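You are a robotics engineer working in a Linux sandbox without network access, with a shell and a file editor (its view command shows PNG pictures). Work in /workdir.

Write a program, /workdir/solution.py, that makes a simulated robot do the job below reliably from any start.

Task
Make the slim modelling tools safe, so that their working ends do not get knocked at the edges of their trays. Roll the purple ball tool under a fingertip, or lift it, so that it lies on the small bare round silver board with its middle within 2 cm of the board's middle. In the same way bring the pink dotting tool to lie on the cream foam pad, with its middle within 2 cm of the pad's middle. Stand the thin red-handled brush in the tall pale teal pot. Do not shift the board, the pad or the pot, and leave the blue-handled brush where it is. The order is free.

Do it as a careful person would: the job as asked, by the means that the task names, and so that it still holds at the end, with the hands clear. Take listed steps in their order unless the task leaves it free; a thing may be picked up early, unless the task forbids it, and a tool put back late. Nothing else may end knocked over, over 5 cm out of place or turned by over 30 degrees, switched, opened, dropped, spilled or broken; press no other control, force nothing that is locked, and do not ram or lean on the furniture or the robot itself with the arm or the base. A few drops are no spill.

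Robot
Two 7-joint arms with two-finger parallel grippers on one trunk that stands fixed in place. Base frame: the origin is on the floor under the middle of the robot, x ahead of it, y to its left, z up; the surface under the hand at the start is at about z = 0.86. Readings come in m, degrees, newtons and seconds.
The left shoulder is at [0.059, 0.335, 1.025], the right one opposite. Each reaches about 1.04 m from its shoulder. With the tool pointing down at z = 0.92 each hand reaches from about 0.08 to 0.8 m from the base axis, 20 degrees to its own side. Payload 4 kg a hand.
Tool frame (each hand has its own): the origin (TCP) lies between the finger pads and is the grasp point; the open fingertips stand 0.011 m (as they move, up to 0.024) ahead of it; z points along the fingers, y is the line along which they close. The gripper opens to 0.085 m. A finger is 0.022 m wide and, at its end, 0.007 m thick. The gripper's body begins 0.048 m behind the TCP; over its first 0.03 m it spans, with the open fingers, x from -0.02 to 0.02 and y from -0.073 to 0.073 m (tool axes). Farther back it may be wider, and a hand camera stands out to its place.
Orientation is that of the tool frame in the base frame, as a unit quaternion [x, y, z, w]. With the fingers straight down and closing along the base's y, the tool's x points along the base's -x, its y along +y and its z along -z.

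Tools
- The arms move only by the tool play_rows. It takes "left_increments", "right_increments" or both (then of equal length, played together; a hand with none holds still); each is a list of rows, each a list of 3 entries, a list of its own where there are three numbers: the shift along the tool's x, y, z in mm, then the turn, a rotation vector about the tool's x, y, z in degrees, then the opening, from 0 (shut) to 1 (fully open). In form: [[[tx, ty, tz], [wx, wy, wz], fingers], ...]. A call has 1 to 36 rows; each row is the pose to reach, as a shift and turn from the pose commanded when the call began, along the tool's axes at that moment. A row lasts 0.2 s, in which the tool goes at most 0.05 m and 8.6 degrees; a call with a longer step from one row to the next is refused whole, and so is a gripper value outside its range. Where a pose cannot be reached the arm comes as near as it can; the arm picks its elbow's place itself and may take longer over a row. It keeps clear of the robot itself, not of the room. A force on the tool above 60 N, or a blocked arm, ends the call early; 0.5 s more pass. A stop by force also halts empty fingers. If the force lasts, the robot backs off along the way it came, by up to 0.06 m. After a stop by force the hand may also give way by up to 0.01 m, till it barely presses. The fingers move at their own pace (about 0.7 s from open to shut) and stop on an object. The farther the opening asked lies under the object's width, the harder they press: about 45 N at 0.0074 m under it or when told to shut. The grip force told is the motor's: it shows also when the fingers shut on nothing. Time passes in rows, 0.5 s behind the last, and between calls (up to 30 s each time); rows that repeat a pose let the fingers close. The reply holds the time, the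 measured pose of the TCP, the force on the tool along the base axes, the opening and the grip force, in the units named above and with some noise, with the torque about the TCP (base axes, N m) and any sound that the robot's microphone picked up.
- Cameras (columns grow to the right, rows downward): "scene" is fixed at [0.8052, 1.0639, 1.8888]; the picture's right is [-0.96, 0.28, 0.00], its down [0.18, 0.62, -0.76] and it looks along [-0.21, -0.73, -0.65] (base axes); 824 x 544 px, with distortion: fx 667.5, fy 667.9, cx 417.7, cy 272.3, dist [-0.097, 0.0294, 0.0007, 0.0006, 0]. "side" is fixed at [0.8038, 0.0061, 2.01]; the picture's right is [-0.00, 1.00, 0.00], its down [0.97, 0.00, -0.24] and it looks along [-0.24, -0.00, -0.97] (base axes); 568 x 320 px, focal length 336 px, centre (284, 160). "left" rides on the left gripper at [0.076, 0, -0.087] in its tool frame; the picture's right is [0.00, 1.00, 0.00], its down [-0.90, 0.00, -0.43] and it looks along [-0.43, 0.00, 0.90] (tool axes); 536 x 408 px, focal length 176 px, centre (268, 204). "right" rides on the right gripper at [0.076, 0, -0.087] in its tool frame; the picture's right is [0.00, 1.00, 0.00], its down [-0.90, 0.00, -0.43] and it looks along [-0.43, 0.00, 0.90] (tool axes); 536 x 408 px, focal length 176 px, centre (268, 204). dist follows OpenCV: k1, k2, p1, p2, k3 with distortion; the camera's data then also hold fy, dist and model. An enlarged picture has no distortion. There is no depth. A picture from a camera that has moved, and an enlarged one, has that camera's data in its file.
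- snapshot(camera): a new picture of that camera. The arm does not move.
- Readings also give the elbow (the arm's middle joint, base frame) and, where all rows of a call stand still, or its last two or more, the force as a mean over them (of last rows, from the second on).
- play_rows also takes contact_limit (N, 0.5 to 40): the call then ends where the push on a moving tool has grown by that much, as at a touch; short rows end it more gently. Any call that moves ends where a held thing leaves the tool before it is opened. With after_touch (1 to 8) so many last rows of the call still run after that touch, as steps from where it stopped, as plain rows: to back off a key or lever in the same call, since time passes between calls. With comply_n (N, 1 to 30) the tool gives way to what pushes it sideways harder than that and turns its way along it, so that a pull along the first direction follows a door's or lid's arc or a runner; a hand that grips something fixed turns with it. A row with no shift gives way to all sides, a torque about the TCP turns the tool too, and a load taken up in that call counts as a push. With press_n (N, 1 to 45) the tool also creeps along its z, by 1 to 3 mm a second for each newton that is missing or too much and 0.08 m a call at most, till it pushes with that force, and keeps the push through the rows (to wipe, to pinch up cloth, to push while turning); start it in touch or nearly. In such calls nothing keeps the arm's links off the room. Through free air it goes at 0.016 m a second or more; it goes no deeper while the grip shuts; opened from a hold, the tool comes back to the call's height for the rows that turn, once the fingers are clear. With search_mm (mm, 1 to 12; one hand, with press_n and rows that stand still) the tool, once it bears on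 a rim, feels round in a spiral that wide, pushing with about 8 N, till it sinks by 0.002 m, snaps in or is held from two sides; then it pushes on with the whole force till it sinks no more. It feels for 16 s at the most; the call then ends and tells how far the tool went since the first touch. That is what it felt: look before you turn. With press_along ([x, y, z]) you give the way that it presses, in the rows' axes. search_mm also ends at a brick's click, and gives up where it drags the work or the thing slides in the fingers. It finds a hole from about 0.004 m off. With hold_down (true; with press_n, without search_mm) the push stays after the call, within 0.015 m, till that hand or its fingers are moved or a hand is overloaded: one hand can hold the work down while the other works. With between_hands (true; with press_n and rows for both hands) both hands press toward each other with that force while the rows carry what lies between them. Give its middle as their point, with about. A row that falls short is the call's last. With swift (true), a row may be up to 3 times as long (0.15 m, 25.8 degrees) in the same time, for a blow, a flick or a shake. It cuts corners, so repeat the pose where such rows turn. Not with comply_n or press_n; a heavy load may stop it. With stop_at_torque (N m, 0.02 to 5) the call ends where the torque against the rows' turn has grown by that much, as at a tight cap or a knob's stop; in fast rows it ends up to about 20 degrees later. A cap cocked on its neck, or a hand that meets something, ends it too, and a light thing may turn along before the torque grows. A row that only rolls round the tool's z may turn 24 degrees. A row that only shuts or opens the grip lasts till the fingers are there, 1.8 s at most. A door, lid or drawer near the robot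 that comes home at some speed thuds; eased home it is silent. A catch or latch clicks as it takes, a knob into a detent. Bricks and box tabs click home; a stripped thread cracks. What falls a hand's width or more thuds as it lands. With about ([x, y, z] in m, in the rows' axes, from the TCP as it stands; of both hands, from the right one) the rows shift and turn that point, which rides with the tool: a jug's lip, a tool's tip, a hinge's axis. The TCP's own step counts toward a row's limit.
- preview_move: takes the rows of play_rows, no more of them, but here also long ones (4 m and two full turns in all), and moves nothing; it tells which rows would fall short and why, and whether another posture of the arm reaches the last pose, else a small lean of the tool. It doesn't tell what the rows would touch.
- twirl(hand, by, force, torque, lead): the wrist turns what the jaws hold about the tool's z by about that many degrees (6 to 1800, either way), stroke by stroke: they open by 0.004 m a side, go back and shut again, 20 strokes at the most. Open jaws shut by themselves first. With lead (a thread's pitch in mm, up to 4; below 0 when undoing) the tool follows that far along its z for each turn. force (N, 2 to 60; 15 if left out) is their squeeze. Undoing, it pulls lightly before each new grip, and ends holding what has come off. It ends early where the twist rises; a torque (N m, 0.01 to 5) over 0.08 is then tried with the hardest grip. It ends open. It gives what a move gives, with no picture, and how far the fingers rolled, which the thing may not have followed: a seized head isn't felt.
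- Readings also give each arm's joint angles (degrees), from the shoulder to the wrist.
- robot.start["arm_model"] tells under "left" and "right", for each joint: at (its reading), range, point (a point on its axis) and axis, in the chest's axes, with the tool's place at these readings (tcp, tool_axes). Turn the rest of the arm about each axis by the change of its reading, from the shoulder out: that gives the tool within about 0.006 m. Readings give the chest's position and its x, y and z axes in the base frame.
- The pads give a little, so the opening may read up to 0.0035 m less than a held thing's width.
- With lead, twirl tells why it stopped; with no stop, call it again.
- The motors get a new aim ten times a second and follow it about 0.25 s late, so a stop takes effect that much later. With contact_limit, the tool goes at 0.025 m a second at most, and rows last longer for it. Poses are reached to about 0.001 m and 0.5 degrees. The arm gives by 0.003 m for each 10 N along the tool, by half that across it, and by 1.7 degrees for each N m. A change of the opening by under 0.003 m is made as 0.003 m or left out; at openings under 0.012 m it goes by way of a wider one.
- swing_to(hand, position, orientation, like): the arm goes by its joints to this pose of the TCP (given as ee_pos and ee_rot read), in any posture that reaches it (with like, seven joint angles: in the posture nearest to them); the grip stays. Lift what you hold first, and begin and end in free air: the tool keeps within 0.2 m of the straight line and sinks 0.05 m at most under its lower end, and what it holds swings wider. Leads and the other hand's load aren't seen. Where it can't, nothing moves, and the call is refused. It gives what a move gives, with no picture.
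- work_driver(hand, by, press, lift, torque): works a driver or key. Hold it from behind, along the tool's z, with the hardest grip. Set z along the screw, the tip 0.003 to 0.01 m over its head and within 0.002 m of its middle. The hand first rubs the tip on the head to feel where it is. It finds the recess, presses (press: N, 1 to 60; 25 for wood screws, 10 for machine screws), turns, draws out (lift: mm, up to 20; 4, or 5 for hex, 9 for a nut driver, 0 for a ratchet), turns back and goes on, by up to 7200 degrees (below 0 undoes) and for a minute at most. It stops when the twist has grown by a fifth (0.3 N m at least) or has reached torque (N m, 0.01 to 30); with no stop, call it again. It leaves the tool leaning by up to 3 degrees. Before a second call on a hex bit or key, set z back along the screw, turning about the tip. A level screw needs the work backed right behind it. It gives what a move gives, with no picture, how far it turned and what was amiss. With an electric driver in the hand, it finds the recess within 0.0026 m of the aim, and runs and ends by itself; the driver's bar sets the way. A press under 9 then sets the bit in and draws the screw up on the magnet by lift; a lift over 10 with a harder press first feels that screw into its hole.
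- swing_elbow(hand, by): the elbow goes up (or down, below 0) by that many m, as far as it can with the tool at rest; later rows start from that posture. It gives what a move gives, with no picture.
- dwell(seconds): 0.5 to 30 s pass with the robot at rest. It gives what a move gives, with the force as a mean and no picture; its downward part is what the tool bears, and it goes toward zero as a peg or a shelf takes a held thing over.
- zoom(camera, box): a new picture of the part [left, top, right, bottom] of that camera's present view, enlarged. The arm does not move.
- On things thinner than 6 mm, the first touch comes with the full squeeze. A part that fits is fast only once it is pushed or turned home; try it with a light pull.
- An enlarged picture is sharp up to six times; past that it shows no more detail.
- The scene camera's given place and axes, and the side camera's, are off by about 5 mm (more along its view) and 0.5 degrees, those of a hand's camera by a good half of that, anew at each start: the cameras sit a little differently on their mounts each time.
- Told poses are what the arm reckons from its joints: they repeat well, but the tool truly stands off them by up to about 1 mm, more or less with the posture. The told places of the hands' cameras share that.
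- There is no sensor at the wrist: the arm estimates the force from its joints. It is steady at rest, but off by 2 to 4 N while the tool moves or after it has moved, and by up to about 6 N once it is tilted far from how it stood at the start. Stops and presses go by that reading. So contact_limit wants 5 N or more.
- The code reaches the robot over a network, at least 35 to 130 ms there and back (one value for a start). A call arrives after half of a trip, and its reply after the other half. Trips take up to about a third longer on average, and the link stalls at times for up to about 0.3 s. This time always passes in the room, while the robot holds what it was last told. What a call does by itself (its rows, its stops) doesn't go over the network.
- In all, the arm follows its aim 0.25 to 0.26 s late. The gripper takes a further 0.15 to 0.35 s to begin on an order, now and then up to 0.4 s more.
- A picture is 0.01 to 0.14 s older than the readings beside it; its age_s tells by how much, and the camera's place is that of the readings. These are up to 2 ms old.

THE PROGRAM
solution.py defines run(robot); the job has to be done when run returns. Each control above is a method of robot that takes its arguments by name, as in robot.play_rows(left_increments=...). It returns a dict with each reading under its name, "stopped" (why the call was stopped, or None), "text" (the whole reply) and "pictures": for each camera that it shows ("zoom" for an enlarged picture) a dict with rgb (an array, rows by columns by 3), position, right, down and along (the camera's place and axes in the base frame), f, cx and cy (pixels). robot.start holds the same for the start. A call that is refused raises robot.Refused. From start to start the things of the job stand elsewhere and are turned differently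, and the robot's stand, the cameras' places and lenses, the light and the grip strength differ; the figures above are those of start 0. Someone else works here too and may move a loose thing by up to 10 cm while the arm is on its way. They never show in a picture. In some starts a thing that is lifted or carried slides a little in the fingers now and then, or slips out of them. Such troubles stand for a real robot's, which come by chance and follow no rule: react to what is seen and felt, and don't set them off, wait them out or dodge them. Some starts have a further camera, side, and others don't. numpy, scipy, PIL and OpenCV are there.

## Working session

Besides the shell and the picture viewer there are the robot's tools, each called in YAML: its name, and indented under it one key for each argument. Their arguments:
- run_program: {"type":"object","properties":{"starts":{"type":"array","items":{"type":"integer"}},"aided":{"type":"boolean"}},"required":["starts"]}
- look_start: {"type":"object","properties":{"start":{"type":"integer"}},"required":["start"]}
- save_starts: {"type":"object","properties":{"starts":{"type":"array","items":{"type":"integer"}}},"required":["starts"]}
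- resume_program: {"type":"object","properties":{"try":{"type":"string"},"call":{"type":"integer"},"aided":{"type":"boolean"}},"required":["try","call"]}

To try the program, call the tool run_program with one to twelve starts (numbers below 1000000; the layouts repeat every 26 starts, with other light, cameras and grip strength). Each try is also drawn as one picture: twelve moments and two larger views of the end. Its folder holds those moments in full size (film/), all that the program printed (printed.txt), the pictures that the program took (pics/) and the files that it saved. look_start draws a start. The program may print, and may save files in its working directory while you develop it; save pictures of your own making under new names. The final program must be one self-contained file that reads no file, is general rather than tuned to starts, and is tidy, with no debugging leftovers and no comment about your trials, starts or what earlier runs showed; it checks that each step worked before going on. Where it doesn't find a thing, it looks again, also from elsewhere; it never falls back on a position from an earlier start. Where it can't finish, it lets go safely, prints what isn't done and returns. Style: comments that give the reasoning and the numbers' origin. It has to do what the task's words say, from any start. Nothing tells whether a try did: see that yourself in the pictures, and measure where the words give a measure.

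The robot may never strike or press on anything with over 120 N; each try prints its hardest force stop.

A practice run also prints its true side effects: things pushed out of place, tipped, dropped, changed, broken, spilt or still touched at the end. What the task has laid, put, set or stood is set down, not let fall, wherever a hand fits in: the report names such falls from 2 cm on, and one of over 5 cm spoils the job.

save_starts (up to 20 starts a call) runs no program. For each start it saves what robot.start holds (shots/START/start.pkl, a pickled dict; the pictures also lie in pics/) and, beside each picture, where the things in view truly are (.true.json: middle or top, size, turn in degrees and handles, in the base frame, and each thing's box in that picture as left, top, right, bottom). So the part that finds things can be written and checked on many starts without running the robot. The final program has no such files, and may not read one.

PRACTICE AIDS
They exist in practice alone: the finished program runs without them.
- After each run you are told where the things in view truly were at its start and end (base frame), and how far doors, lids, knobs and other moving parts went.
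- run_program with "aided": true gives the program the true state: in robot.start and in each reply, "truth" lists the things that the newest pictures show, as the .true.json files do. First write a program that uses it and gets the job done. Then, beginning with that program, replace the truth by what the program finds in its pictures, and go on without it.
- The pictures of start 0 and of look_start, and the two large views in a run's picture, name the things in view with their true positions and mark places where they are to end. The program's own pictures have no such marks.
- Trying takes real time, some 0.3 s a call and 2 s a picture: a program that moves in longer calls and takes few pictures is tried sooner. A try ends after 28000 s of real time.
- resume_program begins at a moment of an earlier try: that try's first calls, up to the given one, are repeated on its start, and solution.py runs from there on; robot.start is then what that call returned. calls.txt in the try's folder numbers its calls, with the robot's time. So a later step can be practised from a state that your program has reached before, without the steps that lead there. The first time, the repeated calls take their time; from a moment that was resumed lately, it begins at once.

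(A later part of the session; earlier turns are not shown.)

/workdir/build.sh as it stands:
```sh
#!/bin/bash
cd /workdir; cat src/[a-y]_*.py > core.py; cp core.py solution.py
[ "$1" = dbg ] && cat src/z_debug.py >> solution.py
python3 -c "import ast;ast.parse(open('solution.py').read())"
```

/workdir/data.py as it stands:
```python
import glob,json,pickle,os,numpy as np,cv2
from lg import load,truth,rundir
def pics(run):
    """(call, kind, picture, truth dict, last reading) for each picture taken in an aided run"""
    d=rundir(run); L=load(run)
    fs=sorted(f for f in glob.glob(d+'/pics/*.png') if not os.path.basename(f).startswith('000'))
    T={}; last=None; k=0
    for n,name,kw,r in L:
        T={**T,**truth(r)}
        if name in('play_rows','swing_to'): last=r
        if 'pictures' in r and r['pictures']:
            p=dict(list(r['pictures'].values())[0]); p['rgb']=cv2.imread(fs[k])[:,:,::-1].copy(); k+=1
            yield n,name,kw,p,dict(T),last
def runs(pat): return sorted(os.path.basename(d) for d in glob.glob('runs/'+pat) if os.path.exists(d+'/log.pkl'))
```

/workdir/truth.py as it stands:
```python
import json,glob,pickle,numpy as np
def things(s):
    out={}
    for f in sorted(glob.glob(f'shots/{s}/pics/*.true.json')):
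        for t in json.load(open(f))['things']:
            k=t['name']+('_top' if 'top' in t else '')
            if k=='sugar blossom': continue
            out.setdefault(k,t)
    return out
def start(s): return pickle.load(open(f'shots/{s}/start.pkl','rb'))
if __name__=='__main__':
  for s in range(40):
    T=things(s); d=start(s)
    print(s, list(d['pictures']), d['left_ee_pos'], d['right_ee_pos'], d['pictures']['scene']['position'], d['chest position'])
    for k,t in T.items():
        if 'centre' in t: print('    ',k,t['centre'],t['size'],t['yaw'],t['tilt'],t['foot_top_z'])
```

```bash
cd /workdir && cat src/c_move.py src/d_plan.py
```

```text
# ---------------------------------------------------------------------------------------------
# Moving
# ---------------------------------------------------------------------------------------------

FULL_OPENING = 0.085
TIP_AHEAD, TIP_HALF_WIDTH = 0.024, 0.011        # the fingertips when nearly shut, from the TCP
UPPER_ARM, FOREARM, WRIST_TO_TCP = 0.421, 0.314, 0.3095     # from the arm model
TRAVEL_Z = BENCH_Z + 0.25       # the fingertips then pass 4 cm over the cake, the tallest thing
TOUCH = 7.0                     # N; the force reading is off by up to 6 N


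class Trouble(Exception):
    """A step has not worked; the text says how."""


class Missed(Trouble):
    """The fingers did not get hold of a thing."""


@dataclass
class Pose:
    """A place of the TCP.  `facing` is the azimuth of the hand's camera side, and `pitch` tips
    the fingers from straight down toward that side.  The fingers always close level."""
    position: np.ndarray
    facing: float
    pitch: float = 0.0

    @property
    def axes(self):
        """The tool's x, y and z as rows."""
        ahead, (c, s, _) = unit(self.facing), unit(self.pitch)
        return np.array([c * ahead + s * UP, unit(self.facing - 90), s * ahead - c * UP])

    @property
    def rotation(self):
        return Rotation.from_matrix(self.axes.T)

    def place(self, points):
        """From the tool's frame into the base frame."""
        return self.position + np.asarray(points) @ self.axes

    def local(self, points):
        """From the base frame into the tool's frame."""
        return (np.asarray(points) - self.position) @ self.axes.T

    def moved(self, shift):
        return Pose(self.position + shift, self.facing, self.pitch)

    def backed(self, distance):
        """Drawn back along the fingers."""
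        return self.moved(-distance * self.axes[2])

    def backed_to(self, z):
        return self.backed(max(z - self.position[2], 0) / unit(self.pitch)[0])


def pose_with(point, at, facing, pitch):
    """The pose that brings a point of the tool's frame to a place."""
    turned = Pose(np.zeros(3), facing, pitch)
    return turned.moved(at - turned.place(point))


class Hand:
    """One arm with its gripper and camera."""

    def __init__(self, robot, side):
        self.robot, self.side, self.reading = robot, side, robot.start
        self.shoulder = np.add(robot.start["chest position"], robot.start["arm_model"][side]["point"][1])
        self.opening = FULL_OPENING
        self.trail = []             # the poses passed since the fingers last moved
        self.camera_error = 0.0
        # The camera in the tool's frame, for aiming enlarged pictures.
        picture, inverse = robot.start["pictures"][side], self.rotation.inv()
        self.camera = {**picture, "position": inverse.apply(picture["position"] - self.position),
                       **{axis: inverse.apply(picture[axis]) for axis in ("right", "down", "along")}}

    @property
    def position(self):
        return np.array(self.reading[f"{self.side}_ee_pos"])

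    @property
    def rotation(self):
        return Rotation.from_quat(self.reading[f"{self.side}_ee_rot"])

    @property
    def pose(self):
        x, y, z = self.rotation.as_matrix().T
        return Pose(self.position, azimuth_of(y) + 90, np.degrees(np.arctan2(x[2], -z[2])))

    @property
    def holding(self):
        """Shut on nothing, the opening reads 0; on the thinnest part gripped it reads 3 mm or more."""
        return self.opening == 0 and self.reading[f"{self.side}_width"] > 0.002

    def heading(self, pose):
        """The azimuth in which the arm is stretched out."""
        return azimuth_of(pose.backed(WRIST_TO_TCP).position - self.shoulder)

    def can_reach(self, pose):
        """Whether the arm, elbow up, takes this pose with some margin to its limits (full
        stretch 0.735, wrist bend 117, wrist roll 175) and without straightening its wrist."""
        x, _, z = pose.axes
        wrist = pose.position - WRIST_TO_TCP * z - self.shoulder
        span = np.linalg.norm(wrist)
        if not 0.29 < span < 0.715:
            return False
        line = wrist / span
        upward = UP - line[2] * line
        along = (UPPER_ARM ** 2 - FOREARM ** 2 + span ** 2) / (2 * span)
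        elbow = along * line + np.sqrt(UPPER_ARM ** 2 - along ** 2) * upward / np.linalg.norm(upward)
        forearm = (wrist - elbow) / FOREARM
        bend = np.arccos(forearm @ z)
        return 20 < np.degrees(bend) < 110 and forearm @ x / np.sin(bend) > np.cos(np.radians(140))

    def drawn_in(self, pose):
        """The pose, shifted toward the shoulder by as little as brings it within reach."""
        shifted = (pose.moved(-by * unit(self.heading(pose))) for by in np.arange(0, 0.15, 0.01))
        return next(filter(self.can_reach, shifted), pose)

    def sweep(self, start, end):
        """The change of facing, taken the way round that keeps off the wrist roll's end stop,
        which lies where the camera points back along the arm."""
        before, after = self.heading(start), self.heading(end)
        return wrap(end.facing - after) - wrap(start.facing - before) + wrap(after - before)

    def steps(self, start, end, step, turn):
        """How many steps of this mean length and turn lead from one pose to the other."""
        return int(max(np.linalg.norm(end.position - start.position) / step,
                       np.hypot(self.sweep(start, end), end.pitch - start.pitch) / turn)) + 1

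    def between(self, start, end, shares):
        sweep = self.sweep(start, end)
        return [Pose(start.position + share * (end.position - start.position), start.facing + share * sweep,
                     start.pitch + share * (end.pitch - start.pitch)) for share in shares]

    def along(self, route, step, turn):
        """A route's poses with more of them in between."""
        return route[:1] + [pose for start, end in zip(route, route[1:]) for pose in self.between(
            start, end, np.linspace(0, 1, self.steps(start, end, step, turn) + 1)[1:])]

    def rows(self, poses):
        """The argument that play_rows and preview_move take for these poses."""
        inverse, rows, last = self.rotation.inv(), [], np.zeros(3)
        for pose in poses:
            turn = (inverse * pose.rotation).as_rotvec(degrees=True)
            if np.linalg.norm(turn - last) > 180:       # go on past half a turn, not back round
                turn *= 1 - 360 / np.linalg.norm(turn)
            rows.append([(1000 * inverse.apply(pose.position - self.position)).tolist(), turn.tolist(),
                         self.opening / FULL_OPENING])
            last = turn
        return {f"{self.side}_increments": rows}

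    def can_follow(self, poses):
        """Ask the arm itself, since its posture, and so its reach, depend on the way it has come."""
        samples = self.along([self.pose, *poses], 0.3, 45)[1:]
        try:
            return "every row is in reach" in self.robot.preview_move(**self.rows(samples))["text"]
        except self.robot.Refused:
            return False

    def glide(self, end, step, **options):
        """Go straight to a pose, easing in and out; returns why it was stopped, if it was.  The
        middle rows are 1.5 times the mean, so `step` and 5.5 degrees keep within a row's limits."""
        start = self.pose
        count = self.steps(start, end, step, 5.5)
        calls = -(-count // 30)
        time = np.linspace(0, 1, -(-count // calls) + 1)[1:]
        for call in range(calls):
            poses = self.between(start, end, (call + time * time * (3 - 2 * time)) / calls)
            # The arm follows a quarter of a second late: two rows more let it settle.
            was_holding = self.holding
            self.reading = self.robot.play_rows(**self.rows(poses + poses[-1:] * 2), **options)
            if was_holding and not self.holding:
                raise Trouble("it slipped out of the fingers")
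            if self.reading["stopped"]:
                break
        return self.reading["stopped"]

    def move(self, *poses):
        """Go through free air from pose to pose."""
        for pose in poses:
            self.trail.append(self.pose)
            stopped = self.glide(pose, 0.02 if self.holding else 0.03)
            if stopped:
                raise Trouble(f"a move was stopped: {stopped}")
            if np.linalg.norm(self.position - pose.position) > 0.01:
                raise Trouble("the arm could not reach a pose")

    def feel(self, pose):
        """Go slowly to a pose near things.  At a touch, stop and ease off, so that the fingers
        drag nothing along when they move.  Returns how far from the pose it touched, else 0."""
        start = self.pose
        self.trail.append(start)
        if not self.glide(pose, 0.003, contact_limit=TOUCH):
            return 0.0
        short = np.linalg.norm(self.position - pose.position)
        back = start.position - pose.position
        self.glide(self.pose.moved(0.002 * back / np.linalg.norm(back)), 0.003)
        return float(short)

    def set_fingers(self, opening):
        self.opening, self.trail = opening, []
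        self.reading = self.robot.play_rows(
            **{f"{self.side}_increments": [[[0, 0, 0], [0, 0, 0], opening / FULL_OPENING]] * 3})

    def rise(self, z):
        """Draw the hand back along its fingers to this height, or as near as it gets."""
        if self.position[2] < z - 0.005:
            self.trail.append(self.pose)
            self.glide(self.drawn_in(self.pose.backed_to(z)), 0.03)

    def park(self):
        """Go high up on the arm's own side, into the elbow-up posture with the wrist roll in the
        middle of its range.  A swing may sink by 5 cm, so it begins that much higher."""
        home = Pose(np.array([0.44, 0.45 * np.sign(self.shoulder[1]), TRAVEL_Z + 0.05]), 0)
        self.rise(home.position[2])
        try:
            self.reading = self.robot.swing_to(
                hand=self.side, position=home.position.tolist(),
                orientation=home.rotation.as_quat().tolist(), like=[-16, 12, 0, 75, 0, 93, 16])
        except self.robot.Refused:
            self.glide(home, 0.03)

    @property
    def twisted(self):
        """The arm places its elbow itself, and over many moves may wind its upper arm round."""
        return abs(self.reading[f"{self.side}_joint angles"][2]) > 60

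    def corrected(self, picture):
        shift = self.camera_error * self.rotation.apply([0, 1, 0])
        return balanced({**picture, "position": picture["position"] - shift})

    def snapshot(self):
        return self.corrected(self.robot.snapshot(camera=self.side)["pictures"][self.side])

    def look(self, target, half, calibrate=False):
        """An enlarged picture of all within `half` of a target.  With `calibrate`, the camera's
        told place is first corrected by where the fingertips appear in it."""
        ring = target + half * np.array([unit(azimuth) for azimuth in range(0, 360, 30)])
        pixels = project(self.camera, self.rotation.inv().apply(ring - self.position))
        size = np.array(self.camera["rgb"].shape[1::-1])
        low = np.clip(pixels.min(axis=0), 0, size - 40)
        high = np.clip(pixels.max(axis=0), low + 40, size)
        picture = self.robot.zoom(camera=self.side, box=[int(v) for v in (*low, *high)])["pictures"]["zoom"]
        if calibrate:
            self.camera_error = finger_offset(balanced(picture), self.position, self.rotation, self.opening)
        return self.corrected(picture)

    def view_of(self, target, z):
        """A pose at this height, as upright as reach allows, with the target in the middle of
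        the part of the picture that the gripper leaves free (5 cm to the camera's side)."""
        facing = azimuth_of(target - self.shoulder)
        views = [pose_with([0.05, 0, 0], target, facing, pitch).backed_to(z) for pitch in range(0, 51, 10)]
        view = next(filter(self.can_reach, views), None)
        if view is None:
            raise Trouble("it lies out of reach")
        return view


# ---------------------------------------------------------------------------------------------
# Planning
# ---------------------------------------------------------------------------------------------

# The arm stands off its told place by up to 1 mm, and a fingertip that touches a tray drags it
# along.  The tools' axes lie 5 mm up, the thinner brush's 4 mm, so the tips still get below them.
TOOL_GAP, BRUSH_GAP = 0.0025, 0.001
TOOL_OPENING = 0.028
BRUSH_OPENING = 0.019   # 5 mm to spare on each side of the handle; the blue brush may lie close by
HOVER = 0.045           # from a pinch back to where the hand takes its last look
LIFT = 0.035            # over the trays and what lies on them, yet under the turntable's plate
AMPLE = 0.020           # more clearance than this counts for nothing
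LEAN = 26               # of the brush as it is stood in the pot; left alone there it leans by 36


def gripper_points(opening):
    """Points on the hand's outline in the tool's frame, from its sections across z."""
    w = opening / 2
    sections = [  # z, least x, greatest x, half width in y
        (0.024, -0.011, 0.011, w + 0.007), (0.0175, -0.011, 0.011, w + 0.013),
        (0.0, -0.012, 0.012, w + 0.016), (-0.012, -0.0135, 0.0135, w + 0.024),
        (-0.023, -0.0135, 0.0135, w + 0.031), (-0.036, -0.0195, 0.0195, w + 0.038),
        (-0.050, -0.02, 0.02, w + 0.046), (-0.069, -0.02, 0.02, 0.066),
        (-0.085, -0.038, 0.038, 0.042), (-0.085, -0.054, 0.097, 0.022), (-0.117, -0.054, 0.097, 0.022),
        (-0.137, -0.045, 0.077, 0.045), (-0.168, -0.045, 0.077, 0.045), (-0.22, -0.045, 0.045, 0.045)]
    return np.array([(x, y, z) for z, low, high, half in sections
                     for x in np.linspace(low, high, 3 + int((high - low) / 0.03))
                     for y in np.linspace(-half, half, 5)])


def brush_points(brush):
    """Points along a lying brush, from the end of its handle to the tip of its bristles."""
    stations = np.linspace(0, BRUSH_LENGTH, 16) - BRUSH.length / 2
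    return brush.middle + stations[:, None] * unit(brush.azimuth)


def clearance(points, cylinders):
    """The least distance from points to upright cylinders (middle, radius, bottom, top)."""
    least = AMPLE
    for middle, radius, bottom, top in cylinders:
        out = np.hypot(points[..., 0] - middle[0], points[..., 1] - middle[1]) - radius
        over = np.maximum(bottom - points[..., 2], points[..., 2] - top)
        distance = np.hypot(np.maximum(out, 0), np.maximum(over, 0)) + np.minimum(np.maximum(out, over), 0)
        least = min(least, distance.min())
    return least


def route_clearance(hand, route, points, cylinders):
    """The least clearance of points of the tool's frame along a route; -1 if it is out of reach."""
    if not all(map(hand.can_reach, hand.along(route, 0.06, 25))):
        return -1.0
    return clearance(np.array([pose.place(points) for pose in hand.along(route, 0.015, 8)]), cylinders)


def pinch(point, tip_z, facing, pitch=0):
    """The pose that has the fingertips' lowest corners at this height over a point."""
    corner = [-TIP_HALF_WIDTH * np.sign(pitch), 0, TIP_AHEAD]
    return pose_with(corner, at_height(point, tip_z), facing, pitch)


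def approach(hand, grasp):
    """The way down to a grasp: from the travelling height, by the place of the last look."""
    return [hand.drawn_in(grasp.backed_to(TRAVEL_Z)), grasp.backed(HOVER), grasp]


def carrying_routes(hand, start, goal, high):
    """Simple ways from one pose to another.  Some first step aside, as from under the turntable's
    plate.  The high ones go over the top, the others straight on."""
    for aside in [[]] + [[start.moved(by * unit(azimuth))] for by in (0.04, 0.08) for azimuth in range(0, 360, 45)]:
        ends = [(aside or [start])[0], goal] if high else []
        yield [start, *aside, *(hand.drawn_in(end.moved(UP * (TRAVEL_Z - end.position[2])))
                                for end in ends if end.position[2] < TRAVEL_Z), goal]


def clear_route(hand, start, goal, high, points, cylinders):
    """The first of those ways that is nearly as clear as its own beginning, or None."""
    enough = clearance(start.place(points), cylinders) - 0.004
    return next((route for route in carrying_routes(hand, start, goal, high)
                 if route_clearance(hand, route, points, cylinders) >= enough), None)


class Floor:
    """How much bare bench there is round each place, as far as any of the pictures shows it."""

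    def __init__(self, pictures, brush, half, step):
        maps = [Map(picture, at_height(brush.middle, BENCH_Z), half, step) for picture in pictures]
        self.map = maps[0]
        bare = np.uint8(np.any([(top.wood > 0.5) & top.seen for top in maps], axis=0))
        # The red brush is not in its own way.
        cv2.line(bare, *map(tuple, self.cells(brush_points(brush)[[0, -1]]).tolist()), 1, round(0.02 / step))
        self.room = step * cv2.distanceTransform(np.pad(cv2.medianBlur(bare, 3), 1), cv2.DIST_L2, 5)[1:-1, 1:-1]

    def cells(self, points):
        cells = np.rint((points - self.map.middle)[..., :2] / self.map.step).astype(int) + self.map.n
        return np.clip(cells, 0, 2 * self.map.n)

    def room_at(self, points):
        cells = self.cells(points)
        return self.room[cells[..., 1], cells[..., 0]]


@dataclass(frozen=True)
class BrushGrasp:
    """A pinch at a station along the brush, with the camera toward the handle or the bristles."""
    station: float
    toward_handle: bool
    pitch: float

    def pose(self, brush):
        point = brush.middle + (self.station - BRUSH.length / 2) * unit(brush.azimuth)
        return pinch(point, point[2] - BRUSH.radius + BRUSH_GAP, brush.azimuth + 180 * self.toward_handle, self.pitch)

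    def held(self, brush):
        """The brush's points in the tool's frame."""
        return self.pose(brush).local(brush_points(brush))

    def outline(self, brush):
        """The points of the shut hand and of the brush in it."""
        return np.vstack([gripper_points(2 * BRUSH.radius), self.held(brush)])

    def clearance(self, hand, brush, cylinders):
        return route_clearance(hand, approach(hand, self.pose(brush)), gripper_points(BRUSH_OPENING), cylinders)

    def room(self, hand, brush, cylinders, floor):
        """The room for the hand and for its fingertips, whichever is less.  The tips are placed
        by a close look and need little: just touching something counts as 8 mm for the hand."""
        tips = self.pose(brush).place([(x, side * (BRUSH_OPENING / 2 + 0.007), TIP_AHEAD)
                                       for x in (-TIP_HALF_WIDTH, 0, TIP_HALF_WIDTH) for side in (-1, 1)])
        free = self.clearance(hand, brush, cylinders)
        return round(min(free, 0.008 + 2 * floor.room_at(tips).min()) + 0.1 * free, 3)


# To stand the brush up, the hand holds its thick part and leans toward the bristles.  It then
# needs little tilt over the pot, and its camera sees both the handle's end and the pot's mouth.
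STANDING_GRASPS = [BrushGrasp(station, True, pitch) for pitch in (30, 25, 35) for station in (0.135, 0.145)]
# To bring it to a place where that can be done, any pinch will do where handle or ferrule are
# 6 mm or thicker.  The first ones, near its centre of weight, are preferred.
FETCHING_GRASPS = [BrushGrasp(station, toward_handle, pitch)
                   for station in (0.13, 0.145, 0.115, 0.16, 0.10, 0.175, 0.085, 0.187, 0.07)
                   for pitch in (0, 10, 20, 30, 40) for toward_handle in (False, True)]


def resting_places(hand, brush, floor):
    """Places on bare bench for the brush, best first and unlike each other."""
    middles = floor.map.points[::5, ::5].reshape(-1, 3) + UP * BRUSH.radius
    reach = middles - hand.shoulder
    headings = np.degrees(np.arctan2(reach[:, 1], reach[:, 0]))
    places = []
    for azimuth in range(0, 360, 15):
        room = floor.room_at(middles[:, None] + brush_points(Found(np.zeros(3), azimuth, 0))).min(axis=1)
        # Room to roll counts most; then a short way, a small turn, and an arm that is at ease when
        # it takes the brush again: half stretched, and with its wrist rolled by a quarter turn at most.
        merit = (np.minimum(room, 0.07) - 0.05 * np.linalg.norm(middles - brush.middle, axis=1)
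                 - 0.00003 * abs(wrap(azimuth - brush.azimuth))
                 - 0.2 * np.maximum(0.42 - np.hypot(reach[:, 0], reach[:, 1]), 0)
                 - 0.0005 * np.maximum(abs(wrap(azimuth + 180 - headings)) - 90, 0))
        places += [Found(middles[i], azimuth, merit[i]) for i in np.flatnonzero(room > 0.02)]
    given = []
    for place in sorted(places, key=lambda place: -place.score):
        if all(level_distance(place.middle, other.middle) > 0.04 or abs(wrap(place.azimuth - other.azimuth)) > 20
               for other in given):
            given.append(place)
            yield place


def fetching_routes(hand, brush, grasp, cylinders, floor):
    """Pairs of a resting place and a clear way to it.  Low ways come first: from them the brush
    has not far to fall if it slips."""
    usable = (place for place in resting_places(hand, brush, floor)
              if all(g.clearance(hand, place, cylinders) >= AMPLE for g in (STANDING_GRASPS[0], grasp)))
    places = list(islice(usable, 12))
    for high in (False, True):
        for place in places:
            route = clear_route(hand, grasp.pose(brush).moved(UP * LIFT), grasp.pose(place).moved(UP * LIFT),
                                high, grasp.outline(brush), cylinders)
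            if route:
                yield place, route


def into_pot(pot, end, facing, pitch):
    """Poses that bring the handle's end (in the tool's frame) to where the camera sees the whole
    mouth behind it, over the mouth, into it, and down beside the wall, so that the brush, once
    let go, has only a little way to tip before it rests on the opposite rim."""
    return [pose_with(end, at_height(pot.middle + aside * unit(facing), z), facing, pitch)
            for aside, z in ((0.035, POT_RIM_Z + 0.035), (-0.008, POT_RIM_Z + 0.025),
                             (-0.008, POT_RIM_Z - 0.012), (0.020, POT_FLOOR_Z + 0.004))]


def standing_routes(hand, brush, grasp, pot, cylinders):
    """Clear ways from the lifted brush to the pot, each with the poses into it; least turn first.
    The hand stands sideways to its arm there, as its wrist cannot bend far enough otherwise."""
    start, heading = grasp.pose(brush).moved(UP * LIFT), azimuth_of(pot.middle - hand.shoulder)
    ways = [into_pot(pot, grasp.held(brush)[0], heading + roll, LEAN + grasp.pitch - 90)
            for roll in (110, -110, 90, -90, 130, -130, 70, -70)]
    for way in sorted(ways, key=lambda way: abs(hand.sweep(start, way[0])) // 90):
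        way.append(way[-1].backed_to(TRAVEL_Z))
        if route_clearance(hand, way, gripper_points(0.03), cylinders) > 0.012:
            route = clear_route(hand, start, way[0], True, grasp.outline(brush), cylinders)
            if route:
                yield route, way
```

```bash
cd /workdir && cat src/e_job.py src/z_debug.py t_plan.py
```

```text
# ---------------------------------------------------------------------------------------------
# The job
# ---------------------------------------------------------------------------------------------

CENTRED = 0.011         # the task allows 2 cm, and a look may be off by 5 mm
ATTEMPTS = 10           # looks for one step; each but the last may be followed by a try


@dataclass(frozen=True)
class Thing:
    """Something to look for: its finder, the height at which it is seen, how far it reaches from
    its middle, and the least score with which a close look counts."""
    name: str
    find: object
    z: float
    radius: float
    sure: float


def lying(slim, ground):
    return Thing(slim.name, lambda picture, near, radius: find_slim(picture, slim, near, radius),
                 ground + slim.radius, slim.length / 2, 0.8)


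BALL, DOTTER, RED_BRUSH = lying(BALL_TOOL, TRAY_Z), lying(DOTTING_TOOL, TRAY_Z), lying(BRUSH, BENCH_Z)
BOARD = Thing("board", find_board, TRAY_Z, BOARD_RADIUS, 0.6)
PAD = Thing("pad", find_pad, TRAY_Z, np.hypot(*PAD_SIZE) / 2, 0.6)
POT = Thing("pot", find_pot, POT_RIM_Z, POT_RADIUS, 0.33)
WORKSPACE, WORKSPACE_RADIUS = np.array([0.55, -0.05, BENCH_Z]), 0.65     # all that the arms reach


class Job:
    """The steps of the job.  Each returns True if it finds its thing in place, and else has a try."""

    def __init__(self, robot):
        self.robot = robot
        self.hands = [Hand(robot, "left"), Hand(robot, "right")]
        self.hand = None            # the one at work; the other is parked
        self.seen = {}              # where each thing was last seen
        self.turntable = None
        self.brush_is_up = False
        self.carried = None
        self.balked = set()         # grasps at which the fingers met something or missed
        self.first_views = [balanced(robot.start["pictures"][camera])
                            for camera in ("side", "left", "right", "scene") if camera in robot.start["pictures"]]

    # Finding things

    def go_over(self, place):
        """Bring the camera of the nearer arm over a place; the arm at work goes on if it is as good."""
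        hand = min(self.hands, key=lambda h: level_distance(h.shoulder, place) - 0.04 * (h is self.hand))
        if self.hand and self.hand.holding:
            hand = self.hand
        elif self.hand and (self.hand is not hand or hand.twisted):
            self.hand.park()
        self.hand = hand
        # A held brush hangs lower than the fingers, and a standing one is taller than the cake.
        height = TRAVEL_Z + 0.03 * self.brush_is_up + 0.06 * (hand.holding and self.carried is RED_BRUSH)
        hand.rise(height)
        hand.move(hand.view_of(place, height))
        return hand

    def wide_views(self):
        """The first pictures, then new ones from the fixed cameras and from along the bench."""
        yield from self.first_views
        if self.hand and not self.hand.holding:
            self.hand.park()
        for camera in ("side", "scene"):
            if camera in self.robot.start["pictures"]:
                yield balanced(self.robot.snapshot(camera=camera)["pictures"][camera])
        for x, y in ((0.45, -0.2), (0.72, -0.2), (0.5, -0.55), (0.72, 0.2), (0.45, 0.2)):
            yield self.go_over(np.array([x, y, BENCH_Z])).snapshot()

    def guesses(self, thing, near):
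        """Where a thing may be: where it was last seen, then wherever a wide view suggests.  A
        tray is sought near its tool only, as other pale things stand about."""
        if thing in self.seen:
            yield self.seen[thing].middle
        middle, radius = (WORKSPACE, WORKSPACE_RADIUS) if near is None else (near, 0.22)
        for picture in self.wide_views():
            found = thing.find(picture, at_height(middle, thing.z), radius)
            if found:
                yield found.middle

    def sight(self, thing, picture, near, radius):
        """The thing in a close picture, if it is clearly there."""
        found = thing.find(picture, near, radius)
        if found is None or found.score < thing.sure:
            return None
        self.seen[thing] = found
        return found

    def locate(self, thing, near=None):
        """Find a thing by a close look from above.  Returns it and the picture."""
        tried = []
        for guess in self.guesses(thing, near):
            guess = at_height(guess, thing.z)
            while all(level_distance(guess, place) > 0.03 for place in tried):
                tried.append(guess)
                if min(level_distance(guess, hand.shoulder) for hand in self.hands) > 0.9:
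                    break
                picture = self.go_over(guess).look(guess, 0.17)
                found = self.sight(thing, picture, guess, 0.14)
                if found is None:
                    break
                if level_distance(found.middle, guess) < 0.06:
                    return found, picture
                guess = found.middle        # it may be cut off at the picture's edge
        raise Trouble(f"the {thing.name} was not found")

    def cylinders(self):
        """The tall things seen so far, as upright cylinders."""
        shapes = []
        if self.turntable:      # its foot with the cake's board over it, its plate, and the cake
            middle = self.turntable.middle
            shapes += [(middle, 0.100, BENCH_Z, BENCH_Z + 0.083), (middle, PLATE_RADIUS, *PLATE_Z),
                       (middle, 0.080, BENCH_Z, BENCH_Z + 0.183)]
        if POT in self.seen:
            shapes.append((self.seen[POT].middle, POT_RADIUS, BENCH_Z, POT_RIM_Z))
            if self.brush_is_up:
                shapes.append((self.seen[POT].middle, 0.10, POT_RIM_Z + 0.03, POT_FLOOR_Z + 0.2))
        return shapes

    def settle(self, found, slim):
        """Set a lying thing's height: on a tray, on the bench, or leaning from one to the other."""
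        stations = np.linspace(-0.5, 0.5, 41) * slim.length
        points = found.middle + stations[:, None] * unit(found.azimuth)
        over_tray = np.zeros(len(points), bool)
        if BOARD in self.seen:
            over_tray |= np.hypot(*(points - self.seen[BOARD].middle)[:, :2].T) < BOARD_RADIUS
        if PAD in self.seen:
            pad = self.seen[PAD]
            offsets = (points - pad.middle) @ np.array([unit(pad.azimuth), unit(pad.azimuth + 90)]).T
            over_tray |= (abs(offsets) < np.array(PAD_SIZE) / 2).all(axis=1)
        share = 1 / (1 + abs(stations[over_tray]).min() / stations[-1]) if over_tray.any() else 0
        found.middle = at_height(found.middle, BENCH_Z + share * (TRAY_Z - BENCH_Z) + slim.radius)

    # Taking and laying down

    def pick_up(self, thing, found, grasp_for, opening):
        """Pinch a lying thing and lift it.  `grasp_for` gives the pose for a sighting of it."""
        hand = self.hand
        hand.set_fingers(opening)
        hand.move(*approach(hand, grasp_for(found))[:2])
        again = self.sight(thing, hand.look(found.middle, thing.radius + 0.04, calibrate=True), found.middle, 0.04)
        turned = again and wrap(again.azimuth - found.azimuth, 180)
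        if again is None or level_distance(again.middle, found.middle) > 0.015 or abs(turned) > 8:
            raise Trouble(f"the {thing.name} is no longer where it was")
        grasp = grasp_for(Found(again.middle, found.azimuth + turned, again.score))
        hand.move(grasp.backed(0.025))
        # A touch within 5 mm is the ground, such as the cutting mat.
        if hand.feel(grasp) > 0.005:
            raise Missed("the fingers met something on the way down")
        hand.set_fingers(0)
        if not hand.holding:
            raise Missed(f"the fingers missed the {thing.name}")
        self.carried = thing
        hand.move(hand.pose.moved(UP * LIFT))

    def let_go(self, opening):
        """Open the fingers a little and draw them back."""
        if self.carried:
            self.seen[self.carried] = Found(self.hand.position, 0, 0)
        self.carried = None
        self.hand.set_fingers(opening)
        self.hand.move(self.hand.pose.backed(HOVER))

    def recover(self):
        """After trouble: take what is held back by the way it came and lay it down there."""
        hand = self.hand
        try:
            if hand and hand.holding:
                taken_at, *way = hand.trail or [hand.pose]
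                hand.move(*reversed(way))
                hand.feel(taken_at.moved(UP * 0.001))
                self.let_go(BRUSH_OPENING)
        except Trouble as trouble:
            print(f"while laying it back: {trouble}")
        if self.carried and not hand.holding:       # it lies about where it slipped
            self.seen[self.carried], self.carried = Found(hand.position, 0, 0), None

    # The two modelling tools

    def centre_tool(self, tool, slim, tray):
        found, picture = self.locate(tool)
        place = self.sight(tray, picture, found.middle, 0.08)
        if place is None:
            place, picture = self.locate(tray, found.middle)
            found = self.sight(tool, picture, found.middle, 0.03) or self.locate(tool)[0]
        if level_distance(found.middle, place.middle) < CENTRED:
            return True
        self.settle(found, slim)
        hand = self.hand
        # On the pad the tool is laid lengthwise, which keeps its ends farthest from the edges.
        turn = wrap(place.azimuth - found.azimuth, 180) if tray is PAD else 0

        def grasp(sighting, flip):
            return pinch(sighting.middle, sighting.middle[2] - slim.radius + TOOL_GAP, sighting.azimuth + flip)

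        def merit(flip):
            route = approach(hand, grasp(found, flip))
            roll = wrap(found.azimuth + flip + turn / 2 - hand.heading(route[-1]))
            return route_clearance(hand, route, gripper_points(TOOL_OPENING), self.cylinders()), -abs(roll)

        flip = max((0, 180), key=merit)
        self.pick_up(tool, found, lambda sighting: grasp(sighting, flip), TOOL_OPENING)
        if hand.position[2] < TRAY_Z + TIP_AHEAD + 0.03:
            hand.move(hand.pose.moved(UP * (TRAY_Z - BENCH_Z)))
        facing = hand.pose.facing + turn
        for _ in range(3):
            goal = pinch(place.middle, TRAY_Z + TOOL_GAP + 0.0005, facing)
            hand.move(goal.moved(UP * LIFT))
            again = self.sight(tray, hand.look(place.middle, 0.15), place.middle, 0.05)
            if again and level_distance(again.middle, place.middle) < 0.012:
                break
            place = again or self.locate(tray, place.middle)[0]
        else:
            raise Trouble(f"the {tray.name} cannot be made out under the hand")
        hand.feel(pinch((again.middle + place.middle) / 2, TRAY_Z + TOOL_GAP + 0.0005, facing))
        self.let_go(0.020)
        return False

    # The brush

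    def stand_brush(self):
        pot, picture = self.locate(POT)
        self.brush_is_up = brush_stands(picture, pot)
        if self.brush_is_up:
            return True
        views = [self.hand.snapshot()]
        brush, picture = self.locate(RED_BRUSH)
        self.settle(brush, BRUSH)
        views.append(self.hand.snapshot())
        self.find_turntable(brush, [picture, *views])
        hand, cylinders, floor = self.hand, self.cylinders(), Floor([picture], brush, 0.17, 0.001)

        def by_room(grasps):
            rooms = {grasp: grasp.room(hand, brush, cylinders, floor) - 0.01 * (grasp in self.balked) for grasp in grasps}
            return sorted(rooms.items(), key=lambda pair: -pair[1])

        grasp, room = by_room(STANDING_GRASPS)[0]
        if room > 0.014:
            for route, way in standing_routes(hand, brush, grasp, pot, cylinders):
                if hand.can_follow(approach(hand, grasp.pose(brush)) + route + way[1:]):
                    self.take_brush(brush, grasp, route)
                    self.put_in_pot(pot, grasp.held(brush))
                    return False
        floor_around = Floor(views, brush, 0.5, 0.003)
        for grasp, room in by_room(FETCHING_GRASPS)[:8]:
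            if room < 0.002:
                break
            for place, route in islice(fetching_routes(hand, brush, grasp, cylinders, floor_around), 4):
                if hand.can_follow(approach(hand, grasp.pose(brush)) + route + [grasp.pose(place)]):
                    self.take_brush(brush, grasp, route)
                    hand.feel(grasp.pose(place))
                    self.let_go(BRUSH_OPENING)
                    self.seen[RED_BRUSH] = place
                    return False
        hand.park()
        raise Trouble("the hand has no room to take the red brush")

    def find_turntable(self, brush, views):
        """It matters only where it is near the brush or the pot; the best view of it counts."""
        if self.turntable is None:
            between = (brush.middle + self.seen[POT].middle) / 2
            sightings = [find_turntable(view, between, 0.45) for view in views + self.first_views]
            self.turntable = max(filter(None, sightings), key=lambda found: found.score, default=None)
        if self.turntable:
            closer = find_turntable(views[0], self.turntable.middle, 0.04)
            if closer and closer.score > 0.7:
                self.turntable = closer

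    def take_brush(self, brush, grasp, route):
        try:
            self.pick_up(RED_BRUSH, brush, grasp.pose, BRUSH_OPENING)
        except Missed:
            self.balked |= {other for other in STANDING_GRASPS + FETCHING_GRASPS if other.station == grasp.station}
            raise
        self.hand.move(*route[1:])

    def put_in_pot(self, pot, held):
        """From the pose in which the camera sees the handle's end over the pot."""
        hand = self.hand
        facing, pitch = hand.pose.facing, hand.pose.pitch
        for _ in range(3):
            picture = hand.look(pot.middle, 0.09)
            end = find_handle_end(picture, hand.pose, held)
            if end is None:
                raise Trouble("the brush has shifted too far in the fingers")
            again = self.sight(POT, picture, pot.middle, 0.05)
            if again and level_distance(again.middle, pot.middle) < 0.02:
                break
            pot = again or self.locate(POT)[0]
            hand.move(into_pot(pot, end, facing, pitch)[0])
        else:
            raise Trouble("the pot cannot be made out under the hand")
        _, over, inside, down = into_pot(again, end, facing, pitch)
        hand.move(over)
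        # Near the end of the way down, a touch is the pot's floor.
        if hand.feel(inside) > 0 or hand.feel(down) > 0.03:
            raise Trouble("the brush met something on its way into the pot")
        self.brush_is_up = True
        self.let_go(0.030)

    # Seeing it through

    def see_through(self, step):
        """Repeat a step till a look finds it done.  Returns the number of tries, or None."""
        for tries in range(ATTEMPTS):
            try:
                if step():
                    return tries
            except Trouble as trouble:
                print(f"trying again, as {trouble}")
                self.recover()
        return None


def run(robot):
    job = Job(robot)
    for hand in job.hands:
        hand.park()
    steps = {"centring the ball tool on its board": lambda: job.centre_tool(BALL, BALL_TOOL, BOARD),
             "centring the dotting tool on its pad": lambda: job.centre_tool(DOTTER, DOTTING_TOOL, PAD),
             "standing the red brush in its pot": job.stand_brush}
    # Someone may move a thing after its step, so go round till a whole round needs no try.
    for _ in range(3):
        tries = {name: job.see_through(step) for name, step in steps.items()}
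        if not any(tries.values()):
            break
    if job.hand:
        job.hand.park()
    for name, count in tries.items():
        if count is None:
            print(f"NOT DONE: {name}")


# ===== development only =====
import pickle as _pk, time as _time, traceback as _tb
_NOTES = []
class _Proxy:
    def __init__(self, robot):
        self._r = robot; self.start = robot.start; self.Refused = robot.Refused; self.n = 0; self.log = []
    def __getattr__(self, name):
        f = getattr(self._r, name)
        def call(**kw):
            self.n += 1
            try:
                r = f(**kw)
            except self.Refused as e:
                print(f"  [{self.n}] REFUSED {name} {str(e)[:150]}"); raise
            self.log.append((self.n, name, kw, {k: ({c: {a: b for a, b in p.items() if a != "rgb"} for c, p in v.items()} if k == "pictures" else v) for k, v in r.items()}))
            if r.get("stopped") and "left the tool" not in r["stopped"]:
                print(f"  [{self.n}] STOP {r['stopped'][:90]}")
            if name == "preview_move" and "every row is in reach" not in r["text"]:
                _note("preview no: " + r["text"][:200].replace("\n", " "))
            return r
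        return call
def _note(s): _NOTES.append(f"{_P[0].n:3d} {s}")
_P = [None]
def _f(x):
    if isinstance(x, Found): return f"({x.middle[0]:.4f},{x.middle[1]:.4f},{x.middle[2]:.3f} az{x.azimuth:.0f} s{x.score:.2f})"
    if isinstance(x, np.ndarray): return str(np.round(x, 4))
    return str(x)
def _wrap(owner, name, fmt):
    g = owner[name] if isinstance(owner, dict) else getattr(owner, name)
    def w(*a, **k):
        r = g(*a, **k); _note(fmt(r, *a)); return r
    if isinstance(owner, dict): owner[name] = w
    else: setattr(owner, name, w)
def _before(name, fmt):
    g = getattr(Job, name)
    def w(*a, **k):
        _note(fmt(*a)); return g(*a, **k)
    setattr(Job, name, w)
_wrap(Job, "sight", lambda r, j, t, *a: f"sight {t.name} {_f(r)}")
_wrap(Job, "find_turntable", lambda r, j, *a: f"turntable {_f(j.turntable)}")
_wrap(globals(), "find_handle_end", lambda r, p, pose, held: f"end {_f(None if r is None else (r - held[0]) * 1000)}")
_wrap(globals(), "finger_offset", lambda r, *a: f"finger_offset {r * 1000:.1f}")
_wrap(globals(), "brush_stands", lambda r, *a: f"stands {r}")
_before("take_brush", lambda j, b, g, route: f"take {g} clear {g.clearance(j.hand, b, j.cylinders()) * 1000:.0f} route " + " ".join(f"[{p.position[0]:.2f} {p.position[1]:.2f} {p.position[2]:.2f} f{wrap(p.facing):.0f}]" for p in route))
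_run = run
def run(robot):
    p = _P[0] = _Proxy(robot)
    try:
        _run(p)
    except Exception:
        print("CRASH", _tb.format_exc()[-600:])
    finally:
        _pk.dump(p.log, open("log.pkl", "wb")); open("notes.txt", "w").write("\n".join(_NOTES) + "\n")
import sys,core as c,numpy as np,cv2
from data import *
from truth import start
from col import T2
class R: pass
run=sys.argv[1]; call=int(sys.argv[2]); s=int(run.split('start')[1])%26
r=R(); r.start=start(s); hand=c.Hand(r,'right')
P={n:(p,T) for n,name,kw,p,T,last in pics(run)}
p,T=P[call]; p=c.balanced(p)
brush=c.find_slim(p,c.BRUSH,T['brush']['centre'],0.1); print(brush)
tt=np.array(T2(s)['drying pad']['centre'])+[.255,-.465,0]; m=c.find_turntable(p,tt,.04).middle; print(m-tt)
cyl=[(m,.1,.86,.943),(m,.138,*c.PLATE_Z),(m,.08,.86,1.043),(np.array(T['pot']['centre']),.037,.86,.955)]
fl=c.Floor([p],brush,.17,.001)
for g in sorted(c.FETCHING_GRASPS,key=lambda g:-g.room(hand,brush,cyl,fl))[:8]: print(g,g.room(hand,brush,cyl,fl),round(g.clearance(hand,brush,cyl),4))
print('unreachable',[(g.station,g.pitch) for g in c.FETCHING_GRASPS if g.clearance(hand,brush,cyl)==-1 and g.station==.187 and g.toward_handle==(abs(c.wrap(brush.azimuth))>90)])
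views=[c.balanced(P[n][0]) for n in P if call-4<=n<=call+1 and P[n][0]['f']<200]; print(len(views))
fa=c.Floor(views,brush,.5,.003); print('places',len(list(c.resting_places(hand,brush,fa))))
g=max(c.FETCHING_GRASPS,key=lambda g:g.room(hand,brush,cyl,fl))
for pl in list(c.resting_places(hand,brush,fa))[:6]: print(pl,[round(x.clearance(hand,pl,cyl),3) for x in(c.STANDING_GRASPS[0],g)])
print(len(list(c.fetching_routes(hand,brush,g,cyl,fa))))
cv2.imwrite('/tmp/z.png',np.hstack([np.uint8(np.clip(fl.room*8000,0,255))[:333,:333],np.uint8(np.clip(fa.room*3000,0,255))[:333,:333]]))
```

```bash
cd /workdir && ./build.sh dbg && cat data.py && ls runs 2>/dev/null | head -50; ls; python3 t_plan.py 009_start11 47; python3 t_plan.py 009_start1 64
```

```text
import glob,json,pickle,os,numpy as np,cv2
from lg import load,truth,rundir
def pics(run):
    """(call, kind, picture, truth dict, last reading) for each picture taken in an aided run"""
    d=rundir(run); L=load(run)
    fs=sorted(f for f in glob.glob(d+'/pics/*.png') if not os.path.basename(f).startswith('000'))
    T={}; last=None; k=0
    for n,name,kw,r in L:
        T={**T,**truth(r)}
        if name in('play_rows','swing_to'): last=r
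        if 'pictures' in r and r['pictures']:
            p=dict(list(r['pictures'].values())[0]); p['rgb']=cv2.imread(fs[k])[:,:,::-1].copy(); k+=1
            yield n,name,kw,p,dict(T),last
def runs(pat): return sorted(os.path.basename(d) for d in glob.glob('runs/'+pat) if os.path.exists(d+'/log.pkl'))
003_start1
004_start1
007_start0
008_start1
008_start10
008_start11
008_start12
008_start2
008_start3
008_start4
008_start5
008_start6
008_start7
008_start8
008_start9
009_start1
009_start11
009_start12
009_start7
build.sh
cast.py
col.py
core.py
data.py
ev.py
geo.py
lg.py
m2.py
m3.py
mont.py
pics
runs
shots
solution.py
src
start0
t2.py
t_all.py
t_plan.py
t_potfeat.py
t_slim.py
t_tt.py
test_cal.py
test_start.py
truth.py
zs.py
Found(middle=array([ 0.66091734, -0.34027816,  0.865     ]), azimuth=np.float64(1.927814956464072), score=np.float64(0.9879374094484209))
[-0.0015  0.      0.057 ]
BrushGrasp(station=0.07, toward_handle=False, pitch=20) -0.002 -0.0019
BrushGrasp(station=0.085, toward_handle=False, pitch=20) -0.005 -0.0047
BrushGrasp(station=0.115, toward_handle=False, pitch=0) -0.006 -0.0055
BrushGrasp(station=0.1, toward_handle=False, pitch=0) -0.006 -0.0055
BrushGrasp(station=0.085, toward_handle=False, pitch=0) -0.006 -0.0055
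BrushGrasp(station=0.07, toward_handle=False, pitch=0) -0.006 -0.0055
BrushGrasp(station=0.13, toward_handle=False, pitch=0) -0.007 -0.0062
BrushGrasp(station=0.145, toward_handle=False, pitch=0) -0.008 -0.0075
unreachable [(0.187, 0), (0.187, 40)]
2
places 218
Found(middle=array([ 0.50791734, -0.28327816,  0.8645    ]), azimuth=225, score=np.float64(0.057728488675408224)) [0.02, -1.0]
Found(middle=array([ 0.50791734, -0.23827816,  0.8645    ]), azimuth=225, score=np.float64(0.05669797610797634)) [0.02, -1.0]
Found(middle=array([ 0.46291734, -0.25327816,  0.8645    ]), azimuth=255, score=np.float64(0.05423842879976658)) [0.02, 0.02]
Found(middle=array([ 0.50791734, -0.55327816,  0.8645    ]), azimuth=135, score=np.float64(0.05289503088941798)) [-1.0, -1.0]
Found(middle=array([ 0.47791734, -0.31327816,  0.8645    ]), azimuth=240, score=np.float64(0.05213912191713528)) [0.02, -1.0]
Found(middle=array([ 0.43291734, -0.44827816,  0.8645    ]), azimuth=105, score=np.float64(0.046554265207150294)) [0.02, -1.0]
19
Found(middle=array([ 0.72403788, -0.36971014,  0.865     ]), azimuth=np.float64(181.17174433939198), score=np.float64(0.9834991718635604))
[0.0015 0.003  0.057 ]
BrushGrasp(station=0.187, toward_handle=True, pitch=20) -0.001 -0.0009
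BrushGrasp(station=0.175, toward_handle=True, pitch=20) -0.005 -0.0047
BrushGrasp(station=0.13, toward_handle=True, pitch=0) -0.006 -0.0055
BrushGrasp(station=0.145, toward_handle=True, pitch=0) -0.006 -0.0055
BrushGrasp(station=0.115, toward_handle=True, pitch=0) -0.006 -0.0055
BrushGrasp(station=0.16, toward_handle=True, pitch=0) -0.006 -0.0055
BrushGrasp(station=0.1, toward_handle=True, pitch=0) -0.006 -0.0055
BrushGrasp(station=0.175, toward_handle=True, pitch=0) -0.006 -0.0055
unreachable [(0.187, 30), (0.187, 40)]
2
places 214
Found(middle=array([ 0.48103788, -0.61271014,  0.8645    ]), azimuth=135, score=np.float64(0.05033911992338526)) [-1.0, -1.0]
Found(middle=array([ 0.45103788, -0.58271014,  0.8645    ]), azimuth=135, score=np.float64(0.04669237548628155)) [-1.0, -1.0]
Found(middle=array([ 0.48103788, -0.28271014,  0.8645    ]), azimuth=225, score=np.float64(0.04277058714722248)) [np.float64(0.015), np.float64(0.015)]
Found(middle=array([ 0.46603788, -0.23771014,  0.8645    ]), azimuth=210, score=np.float64(0.041644789183030925)) [-1.0, -1.0]
Found(middle=array([ 0.45103788, -0.25271014,  0.8645    ]), azimuth=150, score=np.float64(0.04082179363675805)) [0.02, 0.02]
Found(middle=array([ 0.46603788, -0.28271014,  0.8645    ]), azimuth=180, score=np.float64(0.038901689950045316)) [-1.0, -1.0]
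20
```

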